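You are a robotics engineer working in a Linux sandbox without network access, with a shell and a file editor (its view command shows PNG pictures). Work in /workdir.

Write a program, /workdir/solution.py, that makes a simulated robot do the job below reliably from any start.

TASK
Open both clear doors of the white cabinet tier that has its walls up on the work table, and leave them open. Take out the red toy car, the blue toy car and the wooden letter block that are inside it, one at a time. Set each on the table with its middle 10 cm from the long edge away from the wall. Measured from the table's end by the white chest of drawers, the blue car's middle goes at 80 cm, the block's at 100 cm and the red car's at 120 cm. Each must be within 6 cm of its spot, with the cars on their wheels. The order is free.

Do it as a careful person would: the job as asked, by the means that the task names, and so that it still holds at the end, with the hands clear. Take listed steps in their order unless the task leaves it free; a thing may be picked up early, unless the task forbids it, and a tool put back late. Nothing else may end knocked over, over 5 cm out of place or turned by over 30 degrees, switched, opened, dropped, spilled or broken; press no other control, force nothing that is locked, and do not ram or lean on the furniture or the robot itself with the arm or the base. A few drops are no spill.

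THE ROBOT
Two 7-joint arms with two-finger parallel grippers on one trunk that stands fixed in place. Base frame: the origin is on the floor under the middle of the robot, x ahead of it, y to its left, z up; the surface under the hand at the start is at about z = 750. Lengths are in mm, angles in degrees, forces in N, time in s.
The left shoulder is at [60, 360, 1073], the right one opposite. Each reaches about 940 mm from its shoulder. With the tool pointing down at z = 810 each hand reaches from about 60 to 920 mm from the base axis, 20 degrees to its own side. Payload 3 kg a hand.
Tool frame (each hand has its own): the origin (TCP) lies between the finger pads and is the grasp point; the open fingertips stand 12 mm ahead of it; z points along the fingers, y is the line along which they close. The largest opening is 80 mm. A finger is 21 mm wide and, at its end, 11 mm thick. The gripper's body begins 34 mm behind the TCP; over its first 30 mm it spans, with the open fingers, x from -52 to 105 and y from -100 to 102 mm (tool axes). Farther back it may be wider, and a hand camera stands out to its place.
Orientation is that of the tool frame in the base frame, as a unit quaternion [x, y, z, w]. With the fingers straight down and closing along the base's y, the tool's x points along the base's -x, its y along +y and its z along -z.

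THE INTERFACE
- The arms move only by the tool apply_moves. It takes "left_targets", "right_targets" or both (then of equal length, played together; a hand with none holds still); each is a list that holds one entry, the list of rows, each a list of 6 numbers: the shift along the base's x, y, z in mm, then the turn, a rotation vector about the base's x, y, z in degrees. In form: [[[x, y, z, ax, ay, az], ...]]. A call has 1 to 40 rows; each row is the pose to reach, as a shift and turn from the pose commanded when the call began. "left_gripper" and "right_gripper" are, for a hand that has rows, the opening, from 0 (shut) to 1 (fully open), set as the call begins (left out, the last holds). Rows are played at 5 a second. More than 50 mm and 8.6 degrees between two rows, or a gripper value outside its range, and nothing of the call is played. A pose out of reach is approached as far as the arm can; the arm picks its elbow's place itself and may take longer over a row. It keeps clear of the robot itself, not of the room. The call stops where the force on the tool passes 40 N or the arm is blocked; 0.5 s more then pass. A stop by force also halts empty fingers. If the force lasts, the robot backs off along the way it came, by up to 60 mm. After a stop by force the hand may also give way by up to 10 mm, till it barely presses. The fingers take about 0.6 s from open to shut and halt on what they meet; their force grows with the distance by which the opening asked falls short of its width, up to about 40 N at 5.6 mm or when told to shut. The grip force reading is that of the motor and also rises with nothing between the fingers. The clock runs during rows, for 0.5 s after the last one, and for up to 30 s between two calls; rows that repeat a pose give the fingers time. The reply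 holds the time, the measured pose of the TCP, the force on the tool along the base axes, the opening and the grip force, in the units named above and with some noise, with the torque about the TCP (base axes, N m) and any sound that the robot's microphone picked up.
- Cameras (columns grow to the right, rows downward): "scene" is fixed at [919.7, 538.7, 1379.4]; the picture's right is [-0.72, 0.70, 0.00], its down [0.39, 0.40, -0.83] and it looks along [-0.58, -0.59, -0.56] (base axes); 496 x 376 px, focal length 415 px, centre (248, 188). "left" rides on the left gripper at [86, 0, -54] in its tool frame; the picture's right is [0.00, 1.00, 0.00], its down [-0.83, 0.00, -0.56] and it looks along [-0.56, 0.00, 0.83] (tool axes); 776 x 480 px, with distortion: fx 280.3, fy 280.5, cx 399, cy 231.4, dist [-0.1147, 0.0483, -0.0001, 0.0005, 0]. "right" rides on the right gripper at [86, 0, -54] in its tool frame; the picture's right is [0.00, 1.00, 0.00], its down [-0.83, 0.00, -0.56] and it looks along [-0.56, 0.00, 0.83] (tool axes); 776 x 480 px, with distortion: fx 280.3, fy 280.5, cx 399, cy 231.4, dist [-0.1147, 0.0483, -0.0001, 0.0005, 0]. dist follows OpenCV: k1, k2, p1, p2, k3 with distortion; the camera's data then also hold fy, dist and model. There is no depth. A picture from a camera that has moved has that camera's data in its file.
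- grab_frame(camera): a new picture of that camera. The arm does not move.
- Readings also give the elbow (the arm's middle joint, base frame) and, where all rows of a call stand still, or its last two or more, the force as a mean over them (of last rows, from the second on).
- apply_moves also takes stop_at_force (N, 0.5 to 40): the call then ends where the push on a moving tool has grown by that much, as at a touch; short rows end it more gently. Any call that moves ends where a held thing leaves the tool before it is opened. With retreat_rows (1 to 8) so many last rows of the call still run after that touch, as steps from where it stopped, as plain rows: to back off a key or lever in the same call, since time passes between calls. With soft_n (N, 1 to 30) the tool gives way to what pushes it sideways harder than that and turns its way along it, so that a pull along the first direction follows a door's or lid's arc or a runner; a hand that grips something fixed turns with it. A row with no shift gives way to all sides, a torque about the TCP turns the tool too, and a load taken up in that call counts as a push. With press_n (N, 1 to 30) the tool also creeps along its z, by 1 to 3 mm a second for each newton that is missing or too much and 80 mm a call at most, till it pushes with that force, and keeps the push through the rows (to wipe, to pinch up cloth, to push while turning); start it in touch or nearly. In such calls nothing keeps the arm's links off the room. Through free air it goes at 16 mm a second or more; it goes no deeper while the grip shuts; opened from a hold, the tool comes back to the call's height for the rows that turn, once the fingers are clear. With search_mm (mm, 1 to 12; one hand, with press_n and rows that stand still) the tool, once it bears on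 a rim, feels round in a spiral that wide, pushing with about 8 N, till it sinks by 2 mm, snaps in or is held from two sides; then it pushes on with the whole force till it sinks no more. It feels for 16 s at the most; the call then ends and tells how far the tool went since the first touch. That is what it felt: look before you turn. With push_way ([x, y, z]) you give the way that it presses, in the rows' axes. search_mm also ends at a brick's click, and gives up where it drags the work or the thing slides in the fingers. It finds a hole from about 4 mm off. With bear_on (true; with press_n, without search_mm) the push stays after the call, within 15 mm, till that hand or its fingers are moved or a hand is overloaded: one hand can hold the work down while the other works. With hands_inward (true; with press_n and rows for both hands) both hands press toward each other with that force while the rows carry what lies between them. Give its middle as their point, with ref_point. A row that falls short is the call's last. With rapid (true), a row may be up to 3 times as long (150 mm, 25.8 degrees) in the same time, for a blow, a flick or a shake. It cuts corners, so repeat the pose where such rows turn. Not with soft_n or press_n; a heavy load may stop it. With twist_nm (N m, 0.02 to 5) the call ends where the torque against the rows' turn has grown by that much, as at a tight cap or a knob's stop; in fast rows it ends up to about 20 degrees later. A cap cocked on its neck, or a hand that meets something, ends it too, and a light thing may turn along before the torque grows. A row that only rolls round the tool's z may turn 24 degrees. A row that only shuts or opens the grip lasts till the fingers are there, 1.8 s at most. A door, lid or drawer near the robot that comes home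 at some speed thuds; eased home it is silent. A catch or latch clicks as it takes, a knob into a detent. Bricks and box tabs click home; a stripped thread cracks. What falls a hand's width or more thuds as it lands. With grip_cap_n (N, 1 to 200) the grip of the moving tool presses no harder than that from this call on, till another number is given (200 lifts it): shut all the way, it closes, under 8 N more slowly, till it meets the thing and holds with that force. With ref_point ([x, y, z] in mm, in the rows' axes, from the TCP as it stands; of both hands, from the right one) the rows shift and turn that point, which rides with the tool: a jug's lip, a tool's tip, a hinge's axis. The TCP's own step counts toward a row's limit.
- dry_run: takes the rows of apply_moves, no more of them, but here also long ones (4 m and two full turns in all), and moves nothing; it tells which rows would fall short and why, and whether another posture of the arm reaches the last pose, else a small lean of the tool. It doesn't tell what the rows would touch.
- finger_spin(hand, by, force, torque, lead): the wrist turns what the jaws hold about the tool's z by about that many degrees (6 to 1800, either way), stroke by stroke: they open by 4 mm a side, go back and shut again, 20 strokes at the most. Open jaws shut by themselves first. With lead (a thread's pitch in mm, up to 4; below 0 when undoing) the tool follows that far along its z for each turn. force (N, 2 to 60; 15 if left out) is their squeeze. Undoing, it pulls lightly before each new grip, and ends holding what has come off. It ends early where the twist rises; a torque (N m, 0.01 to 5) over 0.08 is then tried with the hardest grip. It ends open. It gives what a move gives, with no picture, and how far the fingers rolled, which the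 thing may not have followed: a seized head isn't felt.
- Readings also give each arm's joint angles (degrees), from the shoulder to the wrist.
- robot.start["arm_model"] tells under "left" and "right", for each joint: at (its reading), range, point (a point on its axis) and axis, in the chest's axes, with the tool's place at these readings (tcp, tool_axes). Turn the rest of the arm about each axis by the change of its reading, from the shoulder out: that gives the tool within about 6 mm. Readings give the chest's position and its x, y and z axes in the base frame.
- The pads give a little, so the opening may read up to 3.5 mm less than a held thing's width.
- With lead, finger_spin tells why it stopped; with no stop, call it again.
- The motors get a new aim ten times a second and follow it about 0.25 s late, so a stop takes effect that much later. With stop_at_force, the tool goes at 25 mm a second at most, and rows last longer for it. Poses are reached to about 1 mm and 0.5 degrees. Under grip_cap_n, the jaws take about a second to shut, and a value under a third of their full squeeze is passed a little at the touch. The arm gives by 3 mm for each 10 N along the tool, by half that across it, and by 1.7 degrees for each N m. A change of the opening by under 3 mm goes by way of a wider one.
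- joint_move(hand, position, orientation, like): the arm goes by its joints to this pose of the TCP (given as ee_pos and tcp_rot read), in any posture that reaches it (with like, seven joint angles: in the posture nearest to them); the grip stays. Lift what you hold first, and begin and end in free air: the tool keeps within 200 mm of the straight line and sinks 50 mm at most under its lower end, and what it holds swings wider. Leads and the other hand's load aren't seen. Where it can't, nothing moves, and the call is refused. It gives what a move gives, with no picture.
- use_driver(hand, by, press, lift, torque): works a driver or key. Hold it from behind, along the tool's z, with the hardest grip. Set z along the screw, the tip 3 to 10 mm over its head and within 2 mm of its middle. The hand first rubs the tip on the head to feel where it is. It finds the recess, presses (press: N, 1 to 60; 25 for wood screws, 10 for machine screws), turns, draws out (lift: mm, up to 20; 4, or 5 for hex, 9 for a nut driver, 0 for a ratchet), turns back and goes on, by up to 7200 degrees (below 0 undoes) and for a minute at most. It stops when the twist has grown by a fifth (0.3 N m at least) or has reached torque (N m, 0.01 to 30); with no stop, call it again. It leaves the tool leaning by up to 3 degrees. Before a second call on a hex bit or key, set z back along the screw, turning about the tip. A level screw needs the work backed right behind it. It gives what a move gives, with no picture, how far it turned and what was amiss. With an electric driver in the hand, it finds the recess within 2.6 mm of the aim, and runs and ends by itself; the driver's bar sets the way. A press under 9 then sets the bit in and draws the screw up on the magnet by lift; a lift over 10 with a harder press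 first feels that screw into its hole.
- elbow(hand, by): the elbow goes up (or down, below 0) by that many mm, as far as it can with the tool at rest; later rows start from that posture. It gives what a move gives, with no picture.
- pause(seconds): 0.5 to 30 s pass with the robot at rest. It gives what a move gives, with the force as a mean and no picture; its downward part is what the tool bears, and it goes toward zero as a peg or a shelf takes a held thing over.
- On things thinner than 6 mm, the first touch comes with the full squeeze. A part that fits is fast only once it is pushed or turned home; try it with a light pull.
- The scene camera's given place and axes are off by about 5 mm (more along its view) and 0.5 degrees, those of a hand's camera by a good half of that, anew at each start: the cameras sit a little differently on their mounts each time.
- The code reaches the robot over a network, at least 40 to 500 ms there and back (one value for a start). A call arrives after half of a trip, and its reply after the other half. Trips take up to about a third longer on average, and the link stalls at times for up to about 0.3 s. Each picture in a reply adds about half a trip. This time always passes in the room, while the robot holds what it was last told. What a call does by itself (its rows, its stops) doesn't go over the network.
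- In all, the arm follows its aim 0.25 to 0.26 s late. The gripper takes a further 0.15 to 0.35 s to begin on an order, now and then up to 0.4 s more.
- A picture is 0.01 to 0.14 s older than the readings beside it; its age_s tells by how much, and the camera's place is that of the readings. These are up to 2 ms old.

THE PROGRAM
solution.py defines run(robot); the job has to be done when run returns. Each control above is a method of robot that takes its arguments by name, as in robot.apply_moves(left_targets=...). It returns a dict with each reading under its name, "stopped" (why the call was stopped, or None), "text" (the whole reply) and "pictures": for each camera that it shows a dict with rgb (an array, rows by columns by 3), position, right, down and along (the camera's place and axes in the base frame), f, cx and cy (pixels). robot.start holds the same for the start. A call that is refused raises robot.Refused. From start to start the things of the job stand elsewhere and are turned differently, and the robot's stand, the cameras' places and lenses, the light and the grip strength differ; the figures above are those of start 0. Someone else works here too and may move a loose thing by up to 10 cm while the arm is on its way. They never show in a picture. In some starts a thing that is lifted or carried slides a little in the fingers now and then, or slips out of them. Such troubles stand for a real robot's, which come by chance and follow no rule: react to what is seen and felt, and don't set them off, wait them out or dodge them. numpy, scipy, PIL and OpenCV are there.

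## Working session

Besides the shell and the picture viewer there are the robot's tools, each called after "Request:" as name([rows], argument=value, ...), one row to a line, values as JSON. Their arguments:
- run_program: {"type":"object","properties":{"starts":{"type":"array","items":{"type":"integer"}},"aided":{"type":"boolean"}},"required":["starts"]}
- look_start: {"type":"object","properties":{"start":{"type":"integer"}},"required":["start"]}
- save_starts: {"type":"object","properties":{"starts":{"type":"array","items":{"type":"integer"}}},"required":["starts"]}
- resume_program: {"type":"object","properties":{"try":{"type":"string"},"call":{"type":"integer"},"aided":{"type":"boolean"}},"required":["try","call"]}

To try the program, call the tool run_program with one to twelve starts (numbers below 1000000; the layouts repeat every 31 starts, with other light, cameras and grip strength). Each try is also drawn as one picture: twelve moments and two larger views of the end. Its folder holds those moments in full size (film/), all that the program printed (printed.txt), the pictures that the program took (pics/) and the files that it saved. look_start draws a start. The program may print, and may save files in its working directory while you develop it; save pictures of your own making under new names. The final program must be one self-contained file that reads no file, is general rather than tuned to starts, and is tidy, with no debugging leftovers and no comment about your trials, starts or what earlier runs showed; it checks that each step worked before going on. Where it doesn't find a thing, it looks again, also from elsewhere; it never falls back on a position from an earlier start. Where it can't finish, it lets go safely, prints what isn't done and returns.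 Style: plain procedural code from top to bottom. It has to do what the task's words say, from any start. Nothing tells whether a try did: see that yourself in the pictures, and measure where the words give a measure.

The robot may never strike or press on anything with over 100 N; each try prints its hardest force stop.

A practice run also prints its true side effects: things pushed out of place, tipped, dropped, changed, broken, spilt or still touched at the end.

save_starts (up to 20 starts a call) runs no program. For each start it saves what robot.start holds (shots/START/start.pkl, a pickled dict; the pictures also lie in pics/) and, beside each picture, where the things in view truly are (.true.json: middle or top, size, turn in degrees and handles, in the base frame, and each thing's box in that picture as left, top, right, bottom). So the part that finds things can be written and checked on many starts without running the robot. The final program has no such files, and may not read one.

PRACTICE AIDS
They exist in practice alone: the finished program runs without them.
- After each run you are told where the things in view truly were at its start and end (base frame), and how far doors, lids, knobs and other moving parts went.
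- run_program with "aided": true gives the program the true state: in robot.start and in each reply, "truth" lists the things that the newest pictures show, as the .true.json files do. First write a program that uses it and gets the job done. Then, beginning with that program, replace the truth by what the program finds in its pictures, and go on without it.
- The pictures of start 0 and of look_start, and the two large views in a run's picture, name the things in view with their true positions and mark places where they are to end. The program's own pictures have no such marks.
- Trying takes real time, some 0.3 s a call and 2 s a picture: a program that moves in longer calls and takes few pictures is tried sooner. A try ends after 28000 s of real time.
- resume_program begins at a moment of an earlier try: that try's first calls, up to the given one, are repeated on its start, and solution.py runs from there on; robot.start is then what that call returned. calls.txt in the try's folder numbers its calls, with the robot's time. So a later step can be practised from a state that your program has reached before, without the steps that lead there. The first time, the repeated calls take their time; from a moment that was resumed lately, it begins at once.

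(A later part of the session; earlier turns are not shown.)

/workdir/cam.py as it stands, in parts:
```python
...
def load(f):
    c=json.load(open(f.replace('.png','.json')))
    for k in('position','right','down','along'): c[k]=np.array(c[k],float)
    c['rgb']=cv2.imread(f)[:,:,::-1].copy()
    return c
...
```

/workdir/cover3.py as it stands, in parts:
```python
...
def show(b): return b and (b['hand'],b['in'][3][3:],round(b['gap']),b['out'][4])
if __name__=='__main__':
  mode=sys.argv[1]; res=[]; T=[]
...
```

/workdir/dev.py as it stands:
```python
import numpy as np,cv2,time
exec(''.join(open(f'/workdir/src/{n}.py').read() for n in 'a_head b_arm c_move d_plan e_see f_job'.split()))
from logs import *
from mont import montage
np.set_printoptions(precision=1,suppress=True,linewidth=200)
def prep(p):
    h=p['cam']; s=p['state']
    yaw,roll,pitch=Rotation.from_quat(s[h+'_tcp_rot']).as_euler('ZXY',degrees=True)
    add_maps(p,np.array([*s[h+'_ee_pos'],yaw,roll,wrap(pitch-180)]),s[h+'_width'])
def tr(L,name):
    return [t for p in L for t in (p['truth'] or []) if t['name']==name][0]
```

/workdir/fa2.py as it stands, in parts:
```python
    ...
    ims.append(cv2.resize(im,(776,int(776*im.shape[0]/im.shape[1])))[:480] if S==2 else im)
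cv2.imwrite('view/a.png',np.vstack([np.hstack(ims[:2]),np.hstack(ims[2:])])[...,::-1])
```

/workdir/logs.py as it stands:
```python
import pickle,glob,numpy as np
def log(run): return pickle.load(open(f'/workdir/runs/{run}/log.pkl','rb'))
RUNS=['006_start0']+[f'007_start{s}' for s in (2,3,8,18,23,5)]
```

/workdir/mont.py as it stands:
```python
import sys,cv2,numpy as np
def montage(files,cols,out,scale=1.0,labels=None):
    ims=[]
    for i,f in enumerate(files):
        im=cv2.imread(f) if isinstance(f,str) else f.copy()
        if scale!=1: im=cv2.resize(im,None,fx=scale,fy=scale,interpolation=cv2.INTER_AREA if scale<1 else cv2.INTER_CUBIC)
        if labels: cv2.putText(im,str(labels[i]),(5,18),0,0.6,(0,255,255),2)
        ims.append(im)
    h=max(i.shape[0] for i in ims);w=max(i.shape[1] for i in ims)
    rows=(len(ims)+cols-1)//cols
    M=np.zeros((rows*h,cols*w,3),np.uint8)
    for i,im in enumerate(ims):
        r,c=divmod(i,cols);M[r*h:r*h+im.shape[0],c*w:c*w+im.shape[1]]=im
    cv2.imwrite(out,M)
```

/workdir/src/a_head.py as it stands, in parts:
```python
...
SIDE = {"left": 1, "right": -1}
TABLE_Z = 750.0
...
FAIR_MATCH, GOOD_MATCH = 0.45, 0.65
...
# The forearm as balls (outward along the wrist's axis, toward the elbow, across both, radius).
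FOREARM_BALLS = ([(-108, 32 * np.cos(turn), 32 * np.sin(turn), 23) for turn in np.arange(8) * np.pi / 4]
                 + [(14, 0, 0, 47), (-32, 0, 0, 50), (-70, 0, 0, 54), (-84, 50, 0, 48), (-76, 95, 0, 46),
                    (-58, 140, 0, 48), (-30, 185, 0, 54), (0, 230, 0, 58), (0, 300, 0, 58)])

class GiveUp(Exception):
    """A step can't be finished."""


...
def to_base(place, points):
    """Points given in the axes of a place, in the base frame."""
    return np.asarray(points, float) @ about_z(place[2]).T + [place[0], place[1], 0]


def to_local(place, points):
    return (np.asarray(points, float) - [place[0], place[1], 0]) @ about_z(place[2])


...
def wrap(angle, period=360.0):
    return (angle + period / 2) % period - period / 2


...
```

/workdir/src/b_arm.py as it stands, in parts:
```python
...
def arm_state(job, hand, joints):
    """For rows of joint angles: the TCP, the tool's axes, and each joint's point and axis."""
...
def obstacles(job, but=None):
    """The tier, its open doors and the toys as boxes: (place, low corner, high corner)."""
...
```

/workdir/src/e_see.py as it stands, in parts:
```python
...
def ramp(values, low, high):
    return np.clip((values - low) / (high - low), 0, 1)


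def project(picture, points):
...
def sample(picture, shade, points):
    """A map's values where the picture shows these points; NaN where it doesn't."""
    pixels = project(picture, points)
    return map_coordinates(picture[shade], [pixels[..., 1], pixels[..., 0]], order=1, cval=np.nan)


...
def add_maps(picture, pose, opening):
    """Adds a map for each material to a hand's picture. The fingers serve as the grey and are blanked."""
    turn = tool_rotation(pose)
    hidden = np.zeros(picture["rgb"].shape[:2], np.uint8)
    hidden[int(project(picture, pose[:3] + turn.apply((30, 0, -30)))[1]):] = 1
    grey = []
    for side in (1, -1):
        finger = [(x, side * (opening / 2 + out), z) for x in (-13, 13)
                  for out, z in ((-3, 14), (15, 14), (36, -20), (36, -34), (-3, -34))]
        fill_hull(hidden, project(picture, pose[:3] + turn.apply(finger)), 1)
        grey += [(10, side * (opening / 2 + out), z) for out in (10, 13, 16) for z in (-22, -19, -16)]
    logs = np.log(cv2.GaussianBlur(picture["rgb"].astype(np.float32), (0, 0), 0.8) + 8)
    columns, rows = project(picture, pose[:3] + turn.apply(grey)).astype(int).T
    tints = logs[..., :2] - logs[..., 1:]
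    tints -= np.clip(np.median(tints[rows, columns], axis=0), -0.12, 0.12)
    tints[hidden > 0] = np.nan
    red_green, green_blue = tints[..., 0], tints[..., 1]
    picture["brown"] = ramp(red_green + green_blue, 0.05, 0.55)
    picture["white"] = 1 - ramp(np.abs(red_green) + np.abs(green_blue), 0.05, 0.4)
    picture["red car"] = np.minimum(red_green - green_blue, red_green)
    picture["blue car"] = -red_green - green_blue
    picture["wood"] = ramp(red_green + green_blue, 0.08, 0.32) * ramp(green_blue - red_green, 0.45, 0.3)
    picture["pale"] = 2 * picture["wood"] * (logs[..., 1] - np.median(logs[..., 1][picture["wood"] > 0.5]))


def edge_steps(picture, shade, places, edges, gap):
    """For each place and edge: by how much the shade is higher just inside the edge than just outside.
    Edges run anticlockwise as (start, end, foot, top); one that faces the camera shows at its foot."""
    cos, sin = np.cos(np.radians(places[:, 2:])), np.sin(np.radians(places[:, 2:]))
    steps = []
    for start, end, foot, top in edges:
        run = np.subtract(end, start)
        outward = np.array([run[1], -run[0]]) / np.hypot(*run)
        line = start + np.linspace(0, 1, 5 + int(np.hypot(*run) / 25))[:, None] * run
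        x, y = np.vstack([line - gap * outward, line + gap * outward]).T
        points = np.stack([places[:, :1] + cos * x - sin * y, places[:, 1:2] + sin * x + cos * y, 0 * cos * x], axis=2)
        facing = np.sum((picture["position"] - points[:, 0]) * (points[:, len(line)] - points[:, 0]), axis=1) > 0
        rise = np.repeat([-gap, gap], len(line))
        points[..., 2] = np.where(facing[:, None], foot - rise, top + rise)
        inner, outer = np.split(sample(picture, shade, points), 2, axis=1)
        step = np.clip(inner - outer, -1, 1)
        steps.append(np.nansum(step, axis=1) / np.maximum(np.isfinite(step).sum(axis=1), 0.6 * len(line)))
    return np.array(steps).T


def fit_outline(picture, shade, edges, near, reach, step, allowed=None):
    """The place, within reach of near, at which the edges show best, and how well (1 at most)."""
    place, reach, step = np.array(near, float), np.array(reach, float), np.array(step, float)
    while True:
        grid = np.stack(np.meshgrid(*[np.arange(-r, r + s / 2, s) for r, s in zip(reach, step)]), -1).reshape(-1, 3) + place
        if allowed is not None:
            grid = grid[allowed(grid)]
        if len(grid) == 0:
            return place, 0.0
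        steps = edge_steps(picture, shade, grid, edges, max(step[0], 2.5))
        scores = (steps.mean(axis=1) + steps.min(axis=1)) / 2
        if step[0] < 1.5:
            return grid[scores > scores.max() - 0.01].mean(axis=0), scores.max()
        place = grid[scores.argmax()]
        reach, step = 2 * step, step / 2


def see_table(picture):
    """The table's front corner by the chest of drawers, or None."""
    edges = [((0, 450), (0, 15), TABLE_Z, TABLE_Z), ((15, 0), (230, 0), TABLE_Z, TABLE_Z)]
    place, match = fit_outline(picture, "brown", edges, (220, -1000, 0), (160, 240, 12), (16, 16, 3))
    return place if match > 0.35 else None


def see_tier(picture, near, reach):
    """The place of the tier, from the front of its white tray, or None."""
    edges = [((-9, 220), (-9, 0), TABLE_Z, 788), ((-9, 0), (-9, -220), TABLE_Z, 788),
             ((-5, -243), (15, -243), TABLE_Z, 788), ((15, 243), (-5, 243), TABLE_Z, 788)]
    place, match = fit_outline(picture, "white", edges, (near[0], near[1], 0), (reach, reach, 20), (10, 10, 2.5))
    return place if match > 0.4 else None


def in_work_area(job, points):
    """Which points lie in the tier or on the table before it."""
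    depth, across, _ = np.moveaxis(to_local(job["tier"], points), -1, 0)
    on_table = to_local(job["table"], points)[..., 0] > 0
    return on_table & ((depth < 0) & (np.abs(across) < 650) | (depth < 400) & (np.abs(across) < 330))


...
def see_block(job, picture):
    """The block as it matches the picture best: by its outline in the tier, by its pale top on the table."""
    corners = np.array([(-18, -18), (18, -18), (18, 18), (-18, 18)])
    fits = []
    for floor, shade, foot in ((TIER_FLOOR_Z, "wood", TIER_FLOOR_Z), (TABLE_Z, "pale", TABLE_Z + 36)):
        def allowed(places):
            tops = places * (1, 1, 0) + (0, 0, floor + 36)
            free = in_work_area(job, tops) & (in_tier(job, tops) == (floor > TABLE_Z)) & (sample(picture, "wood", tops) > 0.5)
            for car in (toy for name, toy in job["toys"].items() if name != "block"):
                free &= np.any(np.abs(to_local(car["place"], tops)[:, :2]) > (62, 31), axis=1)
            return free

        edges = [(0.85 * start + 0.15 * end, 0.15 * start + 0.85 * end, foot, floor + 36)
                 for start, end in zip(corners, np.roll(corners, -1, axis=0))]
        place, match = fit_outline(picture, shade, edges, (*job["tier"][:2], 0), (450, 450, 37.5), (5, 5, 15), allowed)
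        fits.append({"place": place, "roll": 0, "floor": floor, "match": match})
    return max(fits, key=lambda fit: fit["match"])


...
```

```bash
cd /workdir && cat > fa.py <<'E'
from dev import *
import pickle
st=pickle.load(open('shots/0/start.pkl','rb'))
P=pickle.load(open('runs/011_start0/probe.pkl','rb'))
for hand,J,tier,hit in P:
    if not hit[0]: continue
    job={'readings':st,'arms':st['arm_model'],'tier':tier,'toys':{}}
    tcp,tool,points,axes=arm_state(job,hand,J)
    ab=np.array(FOREARM_BALLS,float)
    back=axes[:,4]*np.sign(np.sum(axes[:,4]*(points[:,3]-points[:,5]),axis=1,keepdims=True))
    fore=np.stack([SIDE[hand]*axes[:,5],back,np.cross(axes[:,5],back)],axis=1)
    c=(points[:,5,None]+ab[:,:3]@fore)[0]
    w=points[0,5]; z=tool[0][:,2]; toJ7=(tcp[0]-w)-((tcp[0]-w)@z)*z; toJ7/=np.linalg.norm(toJ7)
    F6=np.array([SIDE[hand]*axes[0,5],toJ7,z])
    G=np.array([np.linalg.norm(to_local(pl,c)-np.clip(to_local(pl,c),lo,hi),axis=1)-ab[:,3] for pl,lo,hi in obstacles(job)[:11]])
    i=G.min(0).argmin(); b=G[:,i].argmin(); pl,lo,hi=obstacles(job)[b]
    near=to_base(pl,np.clip(to_local(pl,c[i]),lo,hi))
    # bead corners in link-6 axes
    bead=to_base(tier,[(4,SIDE[hand]*v,971) for v in (88,112)])
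    print(hand,hit[0][0][4:24],'ball',ab[i],'box',b,G.min().round(1),'near in forearm',fore[0]@(near-w),'in link6',F6@(near-w), (bead-w)@F6.T.round(3)) if hand=='left' else print(hand,hit[0][0][4:24],'ball',ab[i],'box',b,G.min().round(1),F6@(near-w))
E
python fa.py | tr -s ' ' | tr -d '\n' | sed 's/left left/\nleft/g; s/right right/\nright/g'
```

```text
left forearm leant o ball [-32. 0. 0. 50.] box 2 9.0 near in forearm [-34.3 -57.3 14.1] in link6 [-34.3 19.1 55.8] [[-30.2 43.5 61.3] [-27.9 19.6 60.6]]
left wrist leant on ball [-32. 0. 0. 50.] box 2 8.5 near in forearm [-18.4 -56.8 2.7] in link6 [-18.4 -0.1 56.9] [[-31.8 19.1 66.5] [-13.5 4.6 61.1]]
left wrist leant on ball [14. 0. 0. 47.] box 0 5.3 near in forearm [ 35.9 -47.3 4. ] in link6 [35.9 0.2 47.5] [[-29.1 3.8 72.5] [ -7.4 6.4 62.5]]
left forearm leant o ball [-70. 0. 0. 54.] box 2 -7.9 near in forearm [-78.3 -44. -10.9] in link6 [-78.3 -5. 45.1] [[-80.1 16.5 50.6] [-71.2 -5.8 49.8]]
left forearm leant o ball [-70. 0. 0. 54.] box 2 -4.5 near in forearm [-59.9 -38.7 -29.2] in link6 [-59.9 -27.7 39.9] [[-55.9 -22.3 44.1] [-35.3 -33.3 38.7]]
left wrist leant on ball [14. 0. 0. 47.] box 0 9.4 near in forearm [ 26.9 -28.7 -46.8] in link6 [ 26.9 -46.2 29.6] [[-45.7 -40.6 54.5] [-23.9 -40.9 44.5]]
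left forearm leant o ball [-108. -22.6 -22.6 23. ] box 2 -6.9 near in forearm [-108.6 -37. -29.9] in link6 [-108.6 -22.5 42. ] [[-103.3 -19.1 46.9] [ -89.8 -38.9 46.1]]
left forearm leant o ball [-70. 0. 0. 54.] box 2 -2.3 near in forearm [-69.7 -22.9 -46.3] in link6 [-69.7 -44.2 26.9] [[-69.7 -44.3 26.9] [-48.6 -54.2 21.5]]
left forearm leant o ball [-70. 0. 0. 54.] box 2 0.7 near in forearm [-59.6 -17.7 -50.7] in link6 [-59.6 -50. 19.9] [[-59.5 -50. 20. ] [-37.8 -50.6 9.8]]
left forearm leant o ball [-108. -22.6 -22.6 23. ] box 2 0.0 near in forearm [-118.6 -21.9 -43.1] in link6 [-118.6 -36.9 31.5] [[-118.6 -36.9 31.5] [-103.9 -55.8 30.8]]
left forearm leant o ball [-108. -0. -32. 23.] box 0 3.6 near in forearm [-111.6 -15.4 -53.4] in link6 [-111.6 -51.2 22.3] [[-76.2 -60.8 6. ] [-54.6 -69.8 0.6]]
left forearm leant o ball [-108. -0. -32. 23.] box 0 1.7 near in forearm [-109.4 2. -56.6] in link6 [-109.4 -56.8 1.7] [[-78.5 -53.9 -21.2] [-56.7 -54.9 -31.3]]
right wrist leant on ball [-32. 0. 0. 50.] box 1 10.8 [-15.6 -0.2 58.5]
right wrist leant on ball [14. 0. 0. 47.] box 0 14.3 [39.3 -9.3 55.1]
right forearm leant ball [-70. 0. 0. 54.] box 1 -7.3 [-80.6 -4.5 45.3]
right forearm leant ball [-70. 0. 0. 54.] box 1 -3.3 [-58.2 -30.2 39.1]
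right wrist leant on ball [14. 0. 0. 47.] box 0 8.7 [ 30.5 -42.4 32.2]
right forearm leant ball [-108. -22.6 -22.6 23. ] box 1 -7.2 [-107.1 -23. 41.1]
right forearm leant ball [-70. 0. 0. 54.] box 1 -1.8 [-66.5 -45.5 25.3]
right forearm leant ball [-70. 0. 0. 54.] box 1 -1.0 [-63.7 -49.5 17.8]
right forearm leant ball [-108. -22.6 -22.6 23. ] box 1 0.5 [-118.3 -38.6 29.7]
right forearm leant ball [-108. -0. -32. 23.] box 0 3.3 [-111.5 -52. 19.5]
right forearm leant ball [-108. -0. -32. 23.] box 0 0.3 [-109.9 -55. -2.6]
```

```bash
cd /workdir && python - <<'E'
p='src/a_head.py'; s=open(p).read()
a=s.index("FOREARM_BALLS = "); b=s.index("class GiveUp")
s=s[:a]+'''FOREARM_BALLS = ([(out, 33 * np.cos(turn), 33 * np.sin(turn), 24) for out in (-108, 24) for turn in np.arange(8) * np.pi / 4]
                 + [(-10, 0, 0, 58), (-42, 0, 0, 56), (-74, 0, 0, 54), (-84, 50, 0, 48), (-76, 95, 0, 46),
                    (-58, 140, 0, 48), (-30, 185, 0, 54), (0, 230, 0, 58), (0, 300, 0, 58)])


'''+s[b:]
open(p,'w').write(s)
E
python fa.py | tr -s ' ' | tr -d '\n' | sed 's/left left/\nleft/g; s/right right/\nright/g' | grep -o "box [0-9]* [-0-9.]*" | tr '\n' ';'; cat t1.py
```

```text
box 2 3.5;box 2 -0.5;box 0 -5.6;box 2 -8.5;box 2 -6.1;box 0 0.2;box 2 -8.8;box 0 -2.9;box 2 -4.4;box 2 -1.6;box 0 1.8;box 0 -0.3;box 1 0.6;box 0 3.3;box 1 -8.0;box 1 -5.8;box 0 -2.1;box 1 -9.1;box 0 -2.6;box 1 -4.8;box 1 -1.1;box 0 1.5;box 0 -1.7;from dev import *
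for r in RUNS:
    L=log(r); top=tr(L,'work table front strip')['top']; fr=tr(L,'base tier door frame')['centre']
    for i,p in enumerate(L):
        prep(p); t=time.time()
        if p['tag'] in('tier','tier2','survey','open'):
            pl=see_tier(p,(600,0,0),200); print(r,i,p['tag'],pl-[fr[0],fr[1],0] if pl is not None else None,round(time.time()-t,2))
```

```bash
cd /workdir && cat > t4.py <<'E'
from dev import *
import sys
ALL=RUNS+['008_start0','008_start2','008_start18','008_start5']
def tier_truth(p):
    T={t['name']:t for t in p['truth'] or []}
    if 'base tier door frame' not in T: return None
    yaw=T['base tier']['yaw']+90 if 'base tier' in T else 0
    return np.array([*T['base tier door frame']['centre'][:2],yaw],float)
def views():
    for r in ALL:
        for i,p in enumerate(log(r)):
            t=tier_truth(p)
            if t is None: continue
            s=p['state']; h=p['cam']; pos=s[h+'_ee_pos']
            yaw=Rotation.from_quat(s[h+'_tcp_rot']).as_euler('ZXY',degrees=True)[0]
            if pos[2]>1050 and abs(yaw)<10 and -260<pos[0]-t[0]<-30 and abs(pos[1]-t[1])<140 and pos[0]>340: yield r,i,p,t
if __name__=='__main__':
    tiles=[];seen=set()
    for r,i,p,t in views():
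        if (r[4:],p['cam']) in seen or p['state'][p['cam']+'_ee_pos'][0]<t[0]-100: continue
        seen.add((r[4:],p['cam'])); prep(p)
        row=[]
        for side in (1,-1):
            c=project(p,to_base(t,(0,side*243,770))).astype(int)
            x0,y0=c[0]-36,c[1]-30
            im=cv2.resize(p['rgb'][y0:y0+60,x0:x0+72],None,fx=3,fy=3,interpolation=cv2.INTER_CUBIC)
            for q in ((-9,243,750),(-9,243,788),(15,243,788),(-9,220,750)):
                px=(project(p,to_base(t,(q[0],side*q[1],q[2])))-(x0,y0)+.5)*3
                cv2.circle(im,tuple(px.astype(int)),1,(255,0,0),-1)
            row.append(im)
        im=np.hstack(row); cv2.putText(im,r[4:]+p['cam'],(2,14),0,.5,(255,255,0),1); tiles.append(im)
    while len(tiles)%3: tiles.append(tiles[0]*0)
    cv2.imwrite('view/a.png',np.vstack([np.hstack(tiles[i:i+3]) for i in range(0,len(tiles),3)])[...,::-1])
E
python t4.py
```

```text
(no output)
```

View /workdir/view/a.png

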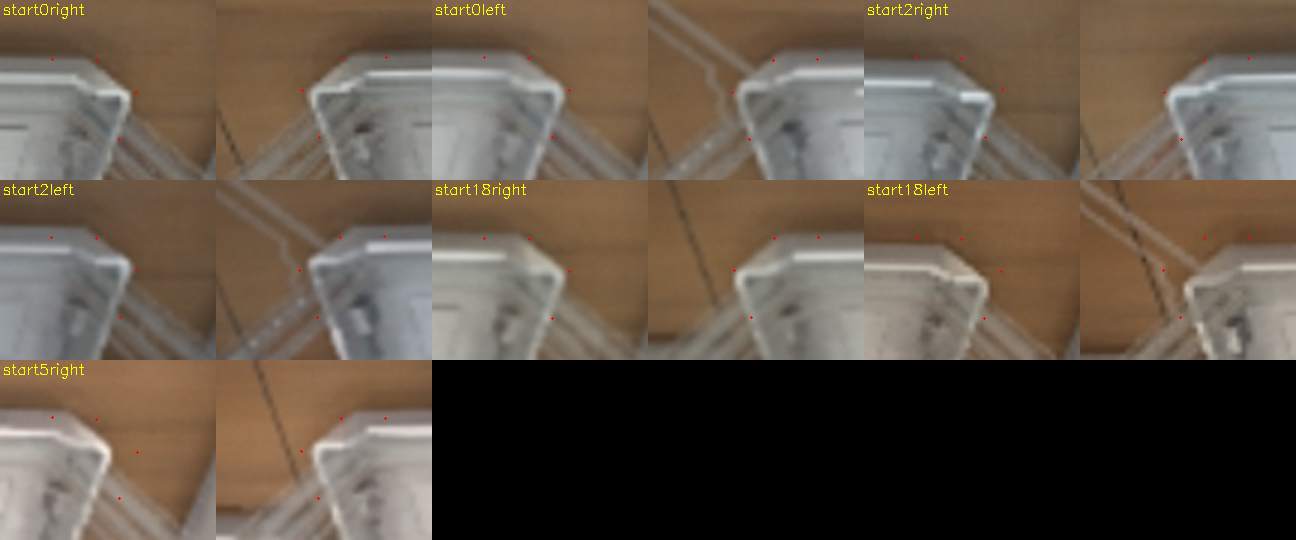

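```bash
cd /workdir && python - <<'E'
p='src/e_see.py'; s=open(p).read()
a=s.index("def edge_steps"); b=s.index("def fit_outline")
s=s[:a]+'''def edge_steps(picture, shade, places, edges, least_gap):
    """For each place and edge: by how much the shade is higher just inside the edge than just outside.
    Edges run anticlockwise as (start, end, foot, top); one that faces the camera shows at its foot."""
    cos, sin = np.cos(np.radians(places[:, 2:])), np.sin(np.radians(places[:, 2:]))
    steps = []
    for start, end, foot, top in edges:
        run = np.subtract(end, start)
        count = 6 + int(np.hypot(*run) / 25)
        gaps = np.maximum(least_gap, np.resize((2, 4, 6), count))
        gaps = np.r_[-gaps, gaps]
        x, y = (np.tile(np.linspace(start, end, count), (2, 1)) + np.outer(gaps, (run[1], -run[0])) / np.hypot(*run)).T
        points = np.stack([places[:, :1] + cos * x - sin * y, places[:, 1:2] + sin * x + cos * y, 0 * cos * x], axis=2)
        facing = np.sum((picture["position"] - points[:, 0]) * (points[:, count] - points[:, 0]), axis=1) > 0
        points[..., 2] = np.where(facing[:, None], foot - gaps, np.resize(top, 2 * count) + gaps)
        inner, outer = np.split(sample(picture, shade, points), 2, axis=1)
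        step = np.clip(inner - outer, -1, 1)
        steps.append(np.nansum(step, axis=1) / np.maximum(np.isfinite(step).sum(axis=1), 0.6 * count))
    return np.array(steps).T


'''+s[b:]
s=s.replace("edges, max(step[0], 2.5))","edges, step[0])")
a=s.index("def see_tier"); b=s.index("def in_work_area")
s=s[:a]+'''def see_tier(picture, near, reach):
    """The place of the tier, from the foot and the upright ends of its white tray's front, or None."""
    heights = np.linspace(760, 782, 6)
    edges = [((-7, 220), (-7, 0), TABLE_Z, 788), ((-7, 0), (-7, -220), TABLE_Z, 788),
             ((-5, -240), (-4, -240), 770, heights), ((-4, 240), (-5, 240), 770, heights)]
    place, match = fit_outline(picture, "white", edges, (near[0], near[1], 0), (reach, reach, 20), (10, 10, 2.5))
    return place if match > 0.35 else None


'''+s[b:]
open(p,'w').write(s)
E
cat > t5.py <<'E'
from dev import *
import sys,glob,os
ALL=sorted(os.path.basename(os.path.dirname(f)) for f in glob.glob('runs/*/log.pkl') if os.path.basename(os.path.dirname(f))>=(sys.argv[1] if len(sys.argv)>1 else '006'))
import dev
_fo=fit_outline; last=[0]
def fo(*a,**k):
    r=_fo(*a,**k); last[0]=r; return r
dev.fit_outline=fo
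def tier_truth(p):
    T={t['name']:t for t in p['truth'] or []}
    if 'base tier door frame' not in T: return None
    yaw=T['base tier']['yaw']+90 if 'base tier' in T else 0
    return np.array([*T['base tier door frame']['centre'][:2],yaw],float)
E=[]
for r in ALL:
    out=[]
    for i,p in enumerate(log(r)):
        t=tier_truth(p)
        if t is None: continue
        s=p['state']; h=p['cam']; pos=s[h+'_ee_pos']
        yaw=Rotation.from_quat(s[h+'_tcp_rot']).as_euler('ZXY',degrees=True)[0]
        if pos[2]>1050 and abs(yaw)<10 and -290<pos[0]-t[0]<-30 and abs(pos[1]-t[1])<200:
            prep(p); see_tier(p,(600,0),220); e=last[0][0]-t
            out.append('%d%s u%d: %.0f %.0f %.1f (%.2f)'%(i,h[0],pos[0]-t[0],*e,last[0][1]))
            if pos[0]-t[0]>-110: E.append(e)
    print(r,' | '.join(out))
print(np.mean(E,0),np.std(E,0),np.abs(E).max(0))
E
python t5.py
```

```text
006_start0 1l u-126: -6 -1 -0.2 (0.84) | 22l u-276: -23 -170 -7.5 (0.19)
007_start18 1l u-155: 2 1 0.5 (0.86) | 11r u-150: -5 1 -0.2 (0.81)
007_start2 1l u-185: -8 0 0.0 (0.83) | 13l u-149: -8 1 -0.3 (0.80)
007_start23 1l u-204: -2 -5 0.0 (0.83) | 11l u-150: -0 -4 -0.2 (0.81)
007_start3 1l u-154: -5 2 -0.2 (0.78) | 11l u-150: -5 3 -0.2 (0.77)
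007_start5 1l u-155: -8 -5 0.5 (0.79) | 11l u-149: -8 -4 -0.1 (0.78)
007_start8 1l u-154: 1 0 0.0 (0.85) | 11r u-150: -3 -4 -0.2 (0.83)
008_start0 1r u-128: -4 -1 0.2 (0.83) | 2r u-72: -4 -1 0.2 (0.83) | 3l u-70: -7 -6 0.6 (0.76) | 4l u-72: -7 1 -0.1 (0.70) | 8l u-73: -6 -1 0.0 (0.69) | 12l u-74: -7 0 0.0 (0.68) | 18r u-98: -4 -2 0.2 (0.69) | 26l u-70: -8 -5 0.3 (0.68) | 28l u-246: -7 -3 -5.4 (0.30)
008_start18 1r u-154: -5 1 -0.5 (0.78) | 2r u-73: -5 1 -0.2 (0.80) | 3l u-72: 3 -1 0.6 (0.78) | 4l u-67: 2 2 0.2 (0.74) | 8r u-67: -6 0 -0.1 (0.66) | 19l u-82: 2 -1 0.2 (0.79) | 21l u-264: -20 -136 -15.8 (0.16)
008_start2 1r u-185: -2 -2 -0.5 (0.85) | 2r u-70: -2 -0 -0.5 (0.78) | 3l u-70: -8 -7 0.9 (0.79) | 4l u-73: -7 0 0.2 (0.71) | 8l u-73: -7 0 0.2 (0.72) | 12l u-74: -7 0 0.2 (0.70) | 22r u-74: -3 0 -0.4 (0.68) | 24r u-229: -4 0 -0.9 (0.60) | 28l u-69: -7 5 -0.5 (0.70) | 30l u-228: -8 1 -0.1 (0.69) | 31l u-74: -7 4 -0.3 (0.73) | 33l u-229: -9 -3 0.8 (0.72)
008_start5 1r u-154: -5 -6 0.3 (0.70) | 2r u-75: -4 -4 0.2 (0.75) | 3r u-253: -10 -5 1.2 (0.71) | 4r u-254: -8 -3 -0.9 (0.69) | 5r u-64: -4 -4 0.0 (0.80)
[-4.6 -1.   0.1] [3.2 2.8 0.4] [7.8 6.9 0.9]
```

```bash
cd /workdir && sed -i 's/edges = \[((-7, 220), (-7, 0), TABLE_Z, 788), ((-7, 0), (-7, -220), TABLE_Z, 788),/edges = [((-11, 220), (-11, 0), TABLE_Z, 788), ((-11, 0), (-11, -220), TABLE_Z, 788),/; s/((-5, -240), (-4, -240), 770, heights), ((-4, 240), (-5, 240), 770, heights)\]/((-9, -240), (-8, -240), 770, heights), ((-8, 240), (-9, 240), 770, heights)]/' src/e_see.py && python - <<'E'
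p='/workdir/src/e_see.py'; s=open(p).read()
a=s.index("def see_tier"); b=s.index("def in_work_area")
s=s[:a]+s[a:b].replace("match > 0.35","match > FAIR_MATCH")+s[b:]
open(p,'w').write(s)
E
python t5.py | tail -1
cat > t6.py <<'E'
from dev import *
import sys,glob,os,dev
ALL=sorted(os.path.basename(os.path.dirname(f)) for f in glob.glob('runs/*/log.pkl') if os.path.basename(os.path.dirname(f))>=(sys.argv[1] if len(sys.argv)>1 else '006'))
_fo=fit_outline; last=[0]
def fo(*a,**k):
    r=_fo(*a,**k); last[0]=r; return r
dev.fit_outline=fo
for r in ALL:
    L=log(r); top=None
    try: top=tr(L,'work table front strip')['top']
    except IndexError: continue
    corner=np.array([top[0]-125,top[1]-1000,0.])
    prep(L[0]); see_table(L[0]); print(r,'table',last[0][0]-corner,round(last[0][1],2))
    tier=None; out=[]
    for i,p in enumerate(L):
        T=p['truth'] or []
        for t in T:
            if t['name']=='base tier door frame': tier=np.array([*t['centre'][:2],([u['yaw']+90 for u in T if u['name']=='base tier']+[0])[0]],float)
        b=[t for t in T if t['name']=='letter block']
        if not b or tier is None or i==0: continue
        b=b[0]
        if b['centre'][2]>800: continue
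        prep(p)
        d=np.array(b['centre'])-p['position']; el=np.degrees(np.arctan2(-d[2],np.hypot(*d[:2])))
        vis=np.isfinite(sample(p,'wood',np.array([b['centre']])))[0]
        cars={f'c{k}':{'place':np.array([*t['centre'][:2],t['yaw']])} for k,t in enumerate(T) if t['name']=='toy car'}
        f=see_block({'tier':tier,'table':corner,'toys':cars},p)
        e=f['place']-[*b['centre'][:2],b['yaw']]; e[2]=wrap(e[2],90)
        if b['centre'][2]<775 or np.hypot(*e[:2])>8 and f['match']>0.3 or f['match']<0.65 and vis and el>40 or abs(e[2])>8 and f['match']>.45:
            out.append('%d z%d el%d d%d %s: %.0f %.0f %.0f (%.2f)'%(i,b['centre'][2],el,np.linalg.norm(d),'' if vis else 'hid',*e,f['match']))
    print('    ',' | '.join(out))
E
python t6.py
```

```text
[-0.6 -1.2  0.1] [3.2 3.1 0.3] [7.  6.2 0.9]
006_start0 table [ 0.7  6.7 -0.1] 0.68
     2 z781 el47 d411 : 62 107 30 (0.21) | 3 z781 el50 d357 : 2 -3 0 (0.29) | 6 z781 el32 d689 : -1 -5 -41 (0.53) | 10 z781 el57 d359 : 117 35 40 (0.25) | 15 z781 el57 d363 : -449 133 -41 (0.44) | 19 z781 el48 d103 : -1 1 -1 (0.36) | 22 z781 el34 d690 hid: -296 -301 11 (0.46)
007_start18 table [-1.4  7.6 -0.1] 0.65
     1 z781 el42 d541 : -1 3 -11 (0.82) | 2 z781 el85 d297 : -1 8 43 (0.47) | 5 z781 el85 d300 : -1 -2 41 (0.47) | 7 z781 el85 d301 : -1 -2 41 (0.48) | 10 z768 el70 d388 : -1 0 -1 (0.87) | 11 z768 el67 d395 hid: 149 225 -5 (0.21)
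007_start2 table [-2.9  4.5 -0.4] 0.68
     1 z781 el40 d557 : -7 -1 0 (0.51) | 2 z781 el85 d297 : 1 3 -39 (0.36) | 4 z781 el81 d336 : 0 -1 41 (0.50) | 5 z781 el85 d299 : -2 -4 42 (0.49) | 7 z781 el85 d297 : -4 -4 38 (0.52) | 12 z768 el60 d376 : -1 5 2 (0.94) | 13 z768 el62 d414 : -9 1 2 (0.82)
007_start23 table [-0.6 -0.3 -0. ] 0.67
     2 z781 el84 d302 : 8 8 41 (0.46) | 4 z781 el48 d448 : 1 6 -28 (0.44) | 6 z781 el69 d158 : -2 -6 11 (0.28) | 10 z768 el63 d346 : -3 -1 -1 (0.95) | 11 z768 el84 d368 : 4 -4 -1 (0.99)
007_start3 table [ 1.4 -0.   0.2] 0.68
     2 z781 el84 d297 : 2 4 -41 (0.35) | 5 z781 el84 d299 : -0 -5 41 (0.49) | 6 z781 el73 d139 hid: -201 -254 -15 (0.31) | 7 z781 el82 d337 : 2 -3 -32 (0.52) | 9 z781 el35 d149 : 5 2 11 (0.90) | 10 z768 el77 d323 hid: 94 -332 -24 (0.39) | 11 z768 el75 d377 : -4 0 -4 (0.89)
007_start5 table [ 2.6 15.4  0.2] 0.68
     1 z781 el42 d536 : -10 -4 -8 (0.75) | 2 z781 el85 d298 : 3 4 41 (0.46) | 5 z781 el84 d295 : -5 -6 41 (0.47) | 6 z781 el73 d137 hid: -187 -235 -19 (0.31) | 9 z781 el52 d159 : -5 -2 -14 (0.74) | 10 z768 el61 d380 : -4 -2 -4 (0.79) | 11 z768 el69 d389 : -5 -1 -0 (0.79)
007_start8 table [-3.3  3.3 -0.1] 0.66
     2 z781 el85 d297 : 1 7 40 (0.47) | 5 z781 el84 d299 : -5 -6 41 (0.50) | 7 z781 el47 d456 : -7 -8 34 (0.40) | 10 z768 el79 d382 : -5 -0 2 (0.79) | 11 z768 el74 d380 : -1 -3 0 (0.88)
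008_start0 table [ 0.7  5.3 -0.1] 0.69
     1 z781 el44 d516 : -1 0 0 (0.56) | 2 z781 el48 d467 : -212 -302 -34 (0.33) | 3 z781 el48 d464 : 3 -2 -24 (0.32) | 4 z781 el48 d466 : -217 -301 36 (0.36) | 8 z781 el48 d466 : -217 -301 34 (0.36) | 12 z781 el48 d467 : 44 108 36 (0.31) | 15 z781 el74 d155 : -2 1 -2 (0.26) | 16 z781 el16 d467 hid: -485 190 -36 (0.34) | 21 z781 el39 d231 : -1 -4 12 (0.84) | 22 z781 el14 d540 hid: -506 -195 28 (0.32) | 25 z768 el45 d151 : 2 -4 -29 (0.51) | 26 z768 el68 d389 hid: 212 -307 -42 (0.32) | 27 z768 el49 d477 hid: 429 -261 32 (0.12) | 28 z768 el83 d374 : -6 -0 0 (0.70)
008_start18 table [-1.5  6.9 -0.1] 0.65
     1 z781 el42 d541 : -4 -3 -9 (0.76) | 2 z781 el48 d466 : 68 137 20 (0.27) | 3 z781 el48 d465 : 70 136 19 (0.30) | 4 z781 el48 d462 : 8 2 21 (0.37) | 7 z781 el46 d224 : 0 4 -4 (0.31) | 8 z781 el48 d463 : 130 85 -12 (0.24) | 13 z781 el85 d297 : 0 -2 -45 (0.47) | 18 z768 el64 d148 : -4 0 4 (0.82) | 19 z768 el67 d392 hid: 243 -469 -33 (0.31) | 20 z768 el47 d490 hid: 385 -273 44 (0.13) | 21 z768 el83 d374 : 6 -1 8 (0.42) | 22 z768 el53 d447 : 16 8 -34 (0.40) | 23 z768 el49 d475 : 6 -1 0 (0.89)
008_start2 table [-2.7  5.6 -0.4] 0.69
     1 z781 el40 d556 : 5 -4 0 (0.62) | 2 z781 el48 d464 : 8 -1 22 (0.33) | 3 z781 el48 d464 : -4 -1 -30 (0.51) | 4 z781 el48 d466 : -1 -0 -16 (0.35) | 8 z781 el48 d467 : -222 -300 -38 (0.34) | 11 z781 el36 d229 : -2 5 -13 (0.66) | 12 z781 el48 d467 : -1 0 18 (0.36) | 15 z781 el35 d231 : 2 6 -11 (0.63) | 18 z781 el39 d231 : -1 -1 41 (0.70) | 22 z768 el73 d375 : -0 -1 -1 (0.96) | 23 z768 el78 d368 hid: 174 -255 26 (0.16) | 24 z768 el56 d449 : 0 -2 -1 (0.92) | 25 z768 el60 d338 : -5 0 -1 (0.85) | 26 z768 el43 d153 : -12 0 10 (0.60) | 27 z768 el42 d158 : -11 -1 22 (0.38) | 28 z768 el72 d378 hid: 417 265 -34 (0.23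) | 29 z768 el52 d455 hid: 351 -263 -29 (0.19) | 30 z768 el82 d375 : -4 1 0 (0.90) | 31 z768 el73 d376 hid: 198 -305 -37 (0.31) | 32 z768 el52 d455 hid: 352 -263 -29 (0.18) | 33 z768 el82 d375 : -5 0 0 (0.87)
008_start5 table [ 2.4 15.4  0.1] 0.69
     1 z781 el42 d533 : -12 -4 2 (0.76) | 2 z781 el47 d465 : -207 11 -15 (0.17) | 3 z781 el35 d624 : -18 -0 -11 (0.75) | 4 z781 el36 d611 : -15 -7 2 (0.63) | 5 z781 el49 d471 : -12 -3 -8 (0.43)
```

```bash
cd /workdir && sed -i 's/np.resize((2, 4, 6), count)/np.resize(GAPS, count)/' src/e_see.py && echo "GAPS=(2.5,)" >> src/e_see.py && python t6.py | grep -v table; sed -i '$d' src/e_see.py;  sed -i 's/np.resize(GAPS, count)/np.resize((2, 4, 6), count)/' src/e_see.py
```

```text
     2 z781 el47 d411 : 62 114 28 (0.17) | 3 z781 el50 d357 : -2 -3 1 (0.34) | 10 z781 el57 d359 : 120 36 -45 (0.20) | 15 z781 el57 d363 : -450 133 -42 (0.37) | 19 z781 el48 d103 : -2 1 0 (0.37) | 22 z781 el34 d690 hid: -296 -301 21 (0.37)
     1 z781 el42 d541 : -1 3 -11 (0.79) | 2 z781 el85 d297 : -0 5 -4 (0.36) | 5 z781 el85 d300 : 1 3 1 (0.37) | 7 z781 el85 d301 : 1 3 0 (0.38) | 10 z768 el70 d388 : -1 1 -1 (0.83) | 11 z768 el67 d395 hid: 149 225 -2 (0.18)
     1 z781 el40 d557 : -8 -1 0 (0.36) | 2 z781 el85 d297 : 0 -3 0 (0.37) | 4 z781 el81 d336 : -2 -1 38 (0.34) | 5 z781 el85 d299 : -0 1 -0 (0.37) | 7 z781 el85 d297 : -0 0 -0 (0.38) | 12 z768 el60 d376 : -2 5 4 (0.96) | 13 z768 el62 d414 : -8 0 9 (0.82)
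     2 z781 el84 d302 : 5 3 -2 (0.36) | 4 z781 el48 d448 : 1 5 -28 (0.43) | 6 z781 el69 d158 : -2 -6 8 (0.24) | 10 z768 el63 d346 : -3 -1 -3 (0.96) | 11 z768 el84 d368 : 4 -4 0 (1.00)
     2 z781 el84 d297 : -0 -3 1 (0.37) | 5 z781 el84 d299 : 2 1 -1 (0.37) | 6 z781 el73 d139 hid: -202 -252 -15 (0.31) | 7 z781 el82 d337 : 2 -1 -15 (0.41) | 9 z781 el35 d149 : 4 4 11 (0.90) | 10 z768 el77 d323 hid: 94 -332 -29 (0.40) | 11 z768 el75 d377 : -4 -0 -4 (0.86)
     1 z781 el42 d536 : -10 -4 -8 (0.63) | 2 z781 el85 d298 : 2 -2 1 (0.37) | 5 z781 el84 d295 : -4 -4 -45 (0.33) | 9 z781 el52 d159 : -2 -2 -18 (0.70) | 10 z768 el61 d380 : -4 0 -2 (0.73) | 11 z768 el69 d389 : -4 1 -0 (0.76)
     1 z781 el42 d534 : 3 -1 -4 (0.64) | 2 z781 el85 d297 : 2 3 2 (0.37) | 5 z781 el84 d299 : -3 -2 -1 (0.37) | 7 z781 el47 d456 : -5 -8 28 (0.34) | 10 z768 el79 d382 : -5 1 2 (0.78) | 11 z768 el74 d380 : -1 -3 -0 (0.83)
     1 z781 el44 d516 : -2 0 0 (0.47) | 2 z781 el48 d467 : -214 -301 -38 (0.25) | 3 z781 el48 d464 : -220 -303 42 (0.22) | 4 z781 el48 d466 : -218 -302 38 (0.27) | 8 z781 el48 d466 : -218 -302 41 (0.28) | 12 z781 el48 d467 : -219 -302 39 (0.23) | 15 z781 el74 d155 : -1 2 -2 (0.24) | 18 z781 el46 d483 : -5 -0 10 (0.56) | 25 z768 el45 d151 : 6 -4 0 (0.51) | 26 z768 el68 d389 hid: 212 -306 35 (0.17) | 27 z768 el49 d477 hid: 370 -247 -2 (0.09) | 28 z768 el83 d374 : -6 -0 0 (0.67)
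     1 z781 el42 d541 : -4 -1 -11 (0.66) | 2 z781 el48 d466 : 69 131 -42 (0.15) | 3 z781 el48 d465 : -272 -274 1 (0.19) | 4 z781 el48 d462 : 8 1 -45 (0.23) | 7 z781 el46 d224 : 1 2 1 (0.28) | 8 z781 el48 d463 : 130 85 -12 (0.24) | 13 z781 el85 d297 : 1 3 1 (0.37) | 18 z768 el64 d148 : -4 -1 -2 (0.86) | 19 z768 el67 d392 hid: 246 -478 -38 (0.26) | 20 z768 el47 d490 hid: 337 -317 0 (0.14) | 21 z768 el83 d374 : 226 -420 21 (0.20) | 22 z768 el53 d447 : 14 7 38 (0.47) | 23 z768 el49 d475 : 7 -0 2 (0.91)
     1 z781 el40 d556 : 3 -4 0 (0.54) | 2 z781 el48 d464 : -200 45 -22 (0.18) | 3 z781 el48 d464 : -5 0 -22 (0.45) | 4 z781 el48 d466 : -224 -302 -38 (0.30) | 8 z781 el48 d467 : -223 -302 -38 (0.30) | 11 z781 el36 d229 : -3 5 -12 (0.68) | 12 z781 el48 d467 : -224 -302 -39 (0.28) | 15 z781 el35 d231 : 2 8 -11 (0.59) | 18 z781 el39 d231 : 2 -1 -15 (0.72) | 22 z768 el73 d375 : -1 -1 1 (0.93) | 23 z768 el78 d368 hid: 172 -251 -30 (0.13) | 24 z768 el56 d449 : 0 -2 -1 (0.91) | 25 z768 el60 d338 : -5 0 3 (0.81) | 26 z768 el43 d153 : -9 -1 -1 (0.68) | 27 z768 el42 d158 : -10 0 15 (0.28) | 28 z768 el72 d378 hid: 196 -308 -38 (0.30) | 29 z768 el52 d455 hid: 353 -262 -5 (0.15) | 30 z768 el82 d375 : -4 1 -1 (0.88) | 31 z768 el73 d376 hid: 196 -307 -38 (0.27) | 32 z768 el52 d455 hid: 353 -262 -7 (0.17) | 33 z768 el82 d375 : -4 0 0 (0.85)
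     1 z781 el42 d533 : -12 -4 2 (0.61) | 2 z781 el47 d465 : -38 -3 1 (0.13) | 3 z781 el35 d624 : -17 1 -15 (0.68) | 4 z781 el36 d611 : -16 -8 8 (0.53) | 5 z781 el49 d471 : -11 -2 -8 (0.46)
```

```bash
cd /workdir && cat > t7.py <<'E'
from dev import *
import sys
cases=[('007_start18',2),('007_start2',2),('007_start3',5),('008_start18',13),('008_start0',2),('008_start0',15),('008_start0',25),('008_start18',21),('008_start18',22),('008_start2',26),('008_start2',27),('008_start2',18),('008_start0',28),('008_start2',30)]
if len(sys.argv)>1: cases=[(a.split(':')[0],int(a.split(':')[1])) for a in sys.argv[1:]]
tiles=[];C={}
for r,i in cases:
    if r not in C: C[r]=log(r)
    p=C[r][i]; prep(p); b=[t for t in p['truth'] if t['name']=='letter block'][0]
    pts=to_base((*b['centre'][:2],b['yaw']),[(x,y,b['centre'][2]+z) for z in (18,-18) for x,y in((-18,-18),(18,-18),(18,18),(-18,18))])
    px=project(p,pts); c=px.mean(0); h=int(max(np.ptp(px,axis=0).max()*0.9,20))
    M=np.array([[75/h,0,75-(c[0])*75/h],[0,75/h,75-c[1]*75/h]])
    row=[cv2.warpAffine(p['rgb'],M,(150,150),flags=cv2.INTER_CUBIC)]
    for k,(lo,hi) in (('wood',(0,1)),('pale',(-0.5,1.5))):
        row.append(np.repeat(cv2.warpAffine((np.nan_to_num(ramp(p[k],lo,hi))*255).astype(np.uint8),M,(150,150))[...,None],3,2))
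    q=(px@M[:,:2].T+M[:,2]).astype(np.int32)
    for im in row[1:]: cv2.polylines(im,[q[:4]],True,(255,0,0),1)
    im=np.hstack(row); cv2.putText(im,f'{r}:{i}',(2,12),0,.4,(255,255,0),1); tiles.append(im)
while len(tiles)%3: tiles.append(tiles[0]*0)
cv2.imwrite('view/a.png',np.vstack([np.hstack(tiles[i:i+3]) for i in range(0,len(tiles),3)])[...,::-1])
E
python t7.py
```

```text
(no output)
```

View /workdir/view/a.png

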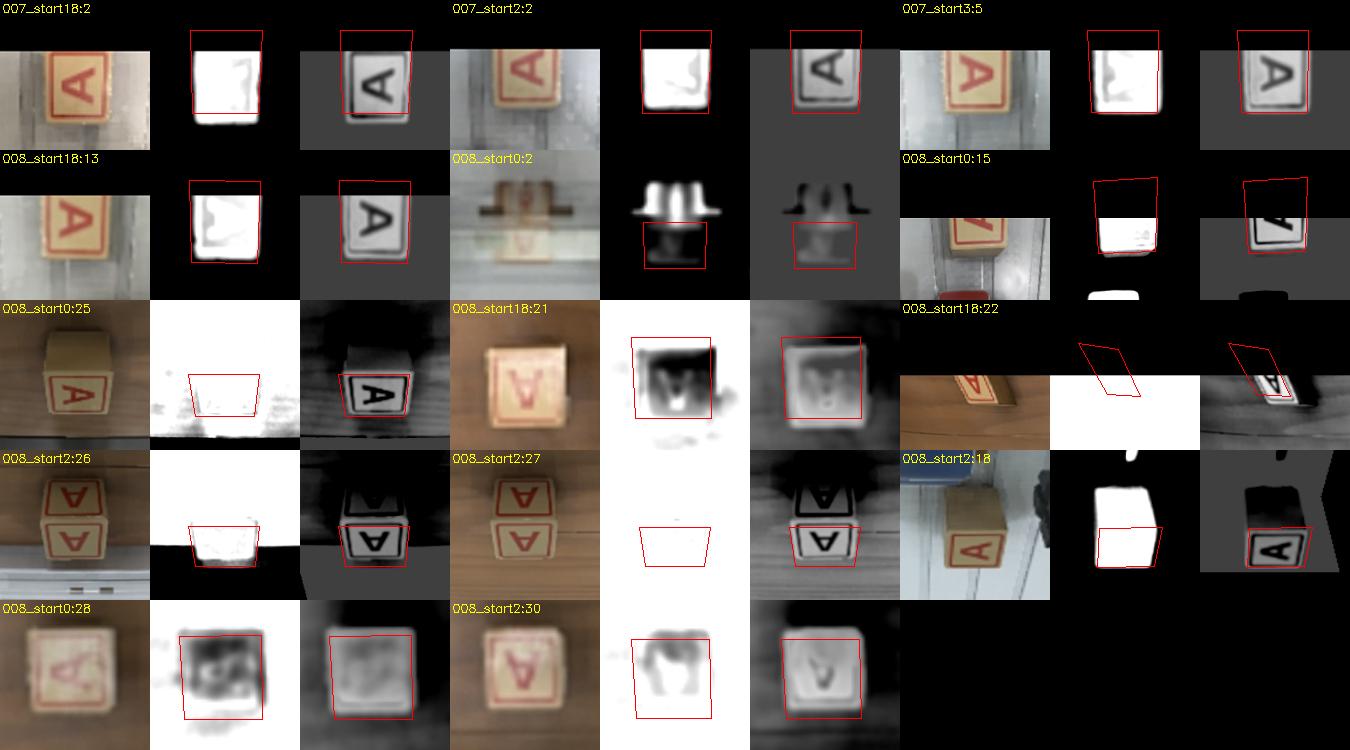

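```bash
cd /workdir && python - <<'E'
p='src/e_see.py'; s=open(p).read()
s=s.replace('''    picture["pale"] = 2 * picture["wood"] * (logs[..., 1] - np.median(logs[..., 1][picture["wood"] > 0.5]))
''','''    picture["warm"] = ramp(red_green + green_blue, 0.04, 0.18)
    unlettered = cv2.morphologyEx(logs[..., 1], cv2.MORPH_CLOSE, np.ones((7, 7)))
    picture["pale"] = 2 * picture["warm"] * (unlettered - np.median(unlettered[picture["wood"] > 0.5]))
''')
s=s.replace("def edge_steps(picture, shade, places, edges, least_gap):","def edge_steps(picture, shade, places, edges, gaps):")
s=s.replace('''        gaps = np.maximum(least_gap, np.resize((2, 4, 6), count))
        gaps = np.r_[-gaps, gaps]
        x, y = (np.tile(np.linspace(start, end, count), (2, 1)) + np.outer(gaps, (run[1], -run[0])) / np.hypot(*run)).T
''','''        out = np.r_[-np.resize(gaps, count), np.resize(gaps, count)]
        x, y = (np.tile(np.linspace(start, end, count), (2, 1)) + np.outer(out, (run[1], -run[0])) / np.hypot(*run)).T
''')
s=s.replace("foot - gaps, np.resize(top, 2 * count) + gaps)","foot - out, np.resize(top, 2 * count) + out)")
s=s.replace("def fit_outline(picture, shade, edges, near, reach, step, allowed=None):","def fit_outline(picture, shade, edges, near, reach, step, gaps=(2, 4, 6), allowed=None):")
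s=s.replace("edges, step[0])","edges, np.maximum(gaps, step[0]))")
s=s.replace("(5, 5, 15), allowed)","(5, 5, 15), (2.5,), allowed)")
s=s.replace('''(sample(picture, "wood", tops) > 0.5)''','''(sample(picture, "warm", tops) > 0.5)''')
open(p,'w').write(s)
E
python t6.py | grep -v table | tr '|' '\n' | grep "z768\|(0.[4-9]" | tr '\n' '|'
```

```text
 6 z781 el32 d689 : -208 -431 -40 (0.47) | 15 z781 el57 d363 : -398 151 -38 (0.41) |     1 z781 el42 d541 : -1 3 -11 (0.79) | 10 z768 el70 d388 : -1 1 -1 (0.85) | 11 z768 el67 d395 hid: 220 -247 -33 (0.34)| 12 z768 el60 d376 : -1 5 4 (0.90) | 13 z768 el62 d414 : -8 0 6 (0.74)| 4 z781 el48 d448 : 1 5 -28 (0.43) | 10 z768 el63 d346 : -3 -1 -3 (0.91) | 11 z768 el84 d368 : 4 -4 0 (0.99)| 7 z781 el82 d337 : 2 -1 -15 (0.41) | 9 z781 el35 d149 : 4 4 11 (0.90) | 10 z768 el77 d323 hid: 94 -334 3 (0.31) | 11 z768 el75 d377 : -4 -0 -4 (0.85)|     1 z781 el42 d536 : -10 -4 -8 (0.63) | 9 z781 el52 d159 : -2 -2 -18 (0.70) | 10 z768 el61 d380 : -4 -0 -4 (0.73) | 11 z768 el69 d389 : -4 1 -0 (0.73)|     1 z781 el42 d534 : 3 -1 -4 (0.64) | 10 z768 el79 d382 : -5 -0 3 (0.69) | 11 z768 el74 d380 : -1 -3 2 (0.83)|     1 z781 el44 d516 : -2 0 0 (0.47) | 4 z781 el48 d466 : -4 0 4 (0.41) | 8 z781 el48 d466 : -4 0 4 (0.41) | 18 z781 el46 d483 : -5 -0 10 (0.56) | 25 z768 el45 d151 : 4 -2 0 (0.70) | 26 z768 el68 d389 hid: 223 -421 40 (0.30) | 27 z768 el49 d477 hid: 270 62 -6 (0.10) | 28 z768 el83 d374 : -3 -0 2 (0.88)|     1 z781 el42 d541 : -4 -1 -11 (0.66) | 18 z768 el64 d148 : -4 3 0 (0.82) | 19 z768 el67 d392 hid: 234 -419 40 (0.30) | 20 z768 el47 d490 hid: 308 227 -35 (0.12) | 21 z768 el83 d374 : 3 2 0 (0.96) | 22 z768 el53 d447 : 14 8 41 (0.46) | 23 z768 el49 d475 : 8 -1 2 (0.85)|     1 z781 el40 d556 : 3 -4 0 (0.54) | 3 z781 el48 d464 : -7 -1 -13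 (0.51) | 11 z781 el36 d229 : -3 5 -12 (0.68) | 15 z781 el35 d231 : 2 8 -11 (0.59) | 18 z781 el39 d231 : 2 -1 -15 (0.72) | 19 z781 el15 d522 hid: -520 -256 -41 (0.41) | 22 z768 el73 d375 : -1 -1 -0 (0.94) | 23 z768 el78 d368 hid: 173 -248 -14 (0.13) | 24 z768 el56 d449 : -0 -2 -1 (0.89) | 25 z768 el60 d338 : -7 0 1 (0.81) | 26 z768 el43 d153 : -9 -1 -5 (0.79) | 27 z768 el42 d158 : -8 -1 8 (0.45) | 28 z768 el72 d378 hid: 208 -416 41 (0.30) | 29 z768 el52 d455 hid: 251 246 32 (0.15) | 30 z768 el82 d375 : -4 1 -1 (0.89) | 31 z768 el73 d376 hid: 208 -415 38 (0.29) | 32 z768 el52 d455 hid: 250 247 34 (0.16) | 33 z768 el82 d375 : -5 1 -2 (0.87)|     1 z781 el42 d533 : -12 -4 2 (0.61) | 3 z781 el35 d624 : -17 1 -15 (0.68) | 4 z781 el36 d611 : -16 -8 8 (0.53) | 5 z781 el49 d471 : -11 -2 -8 (0.46)|
```

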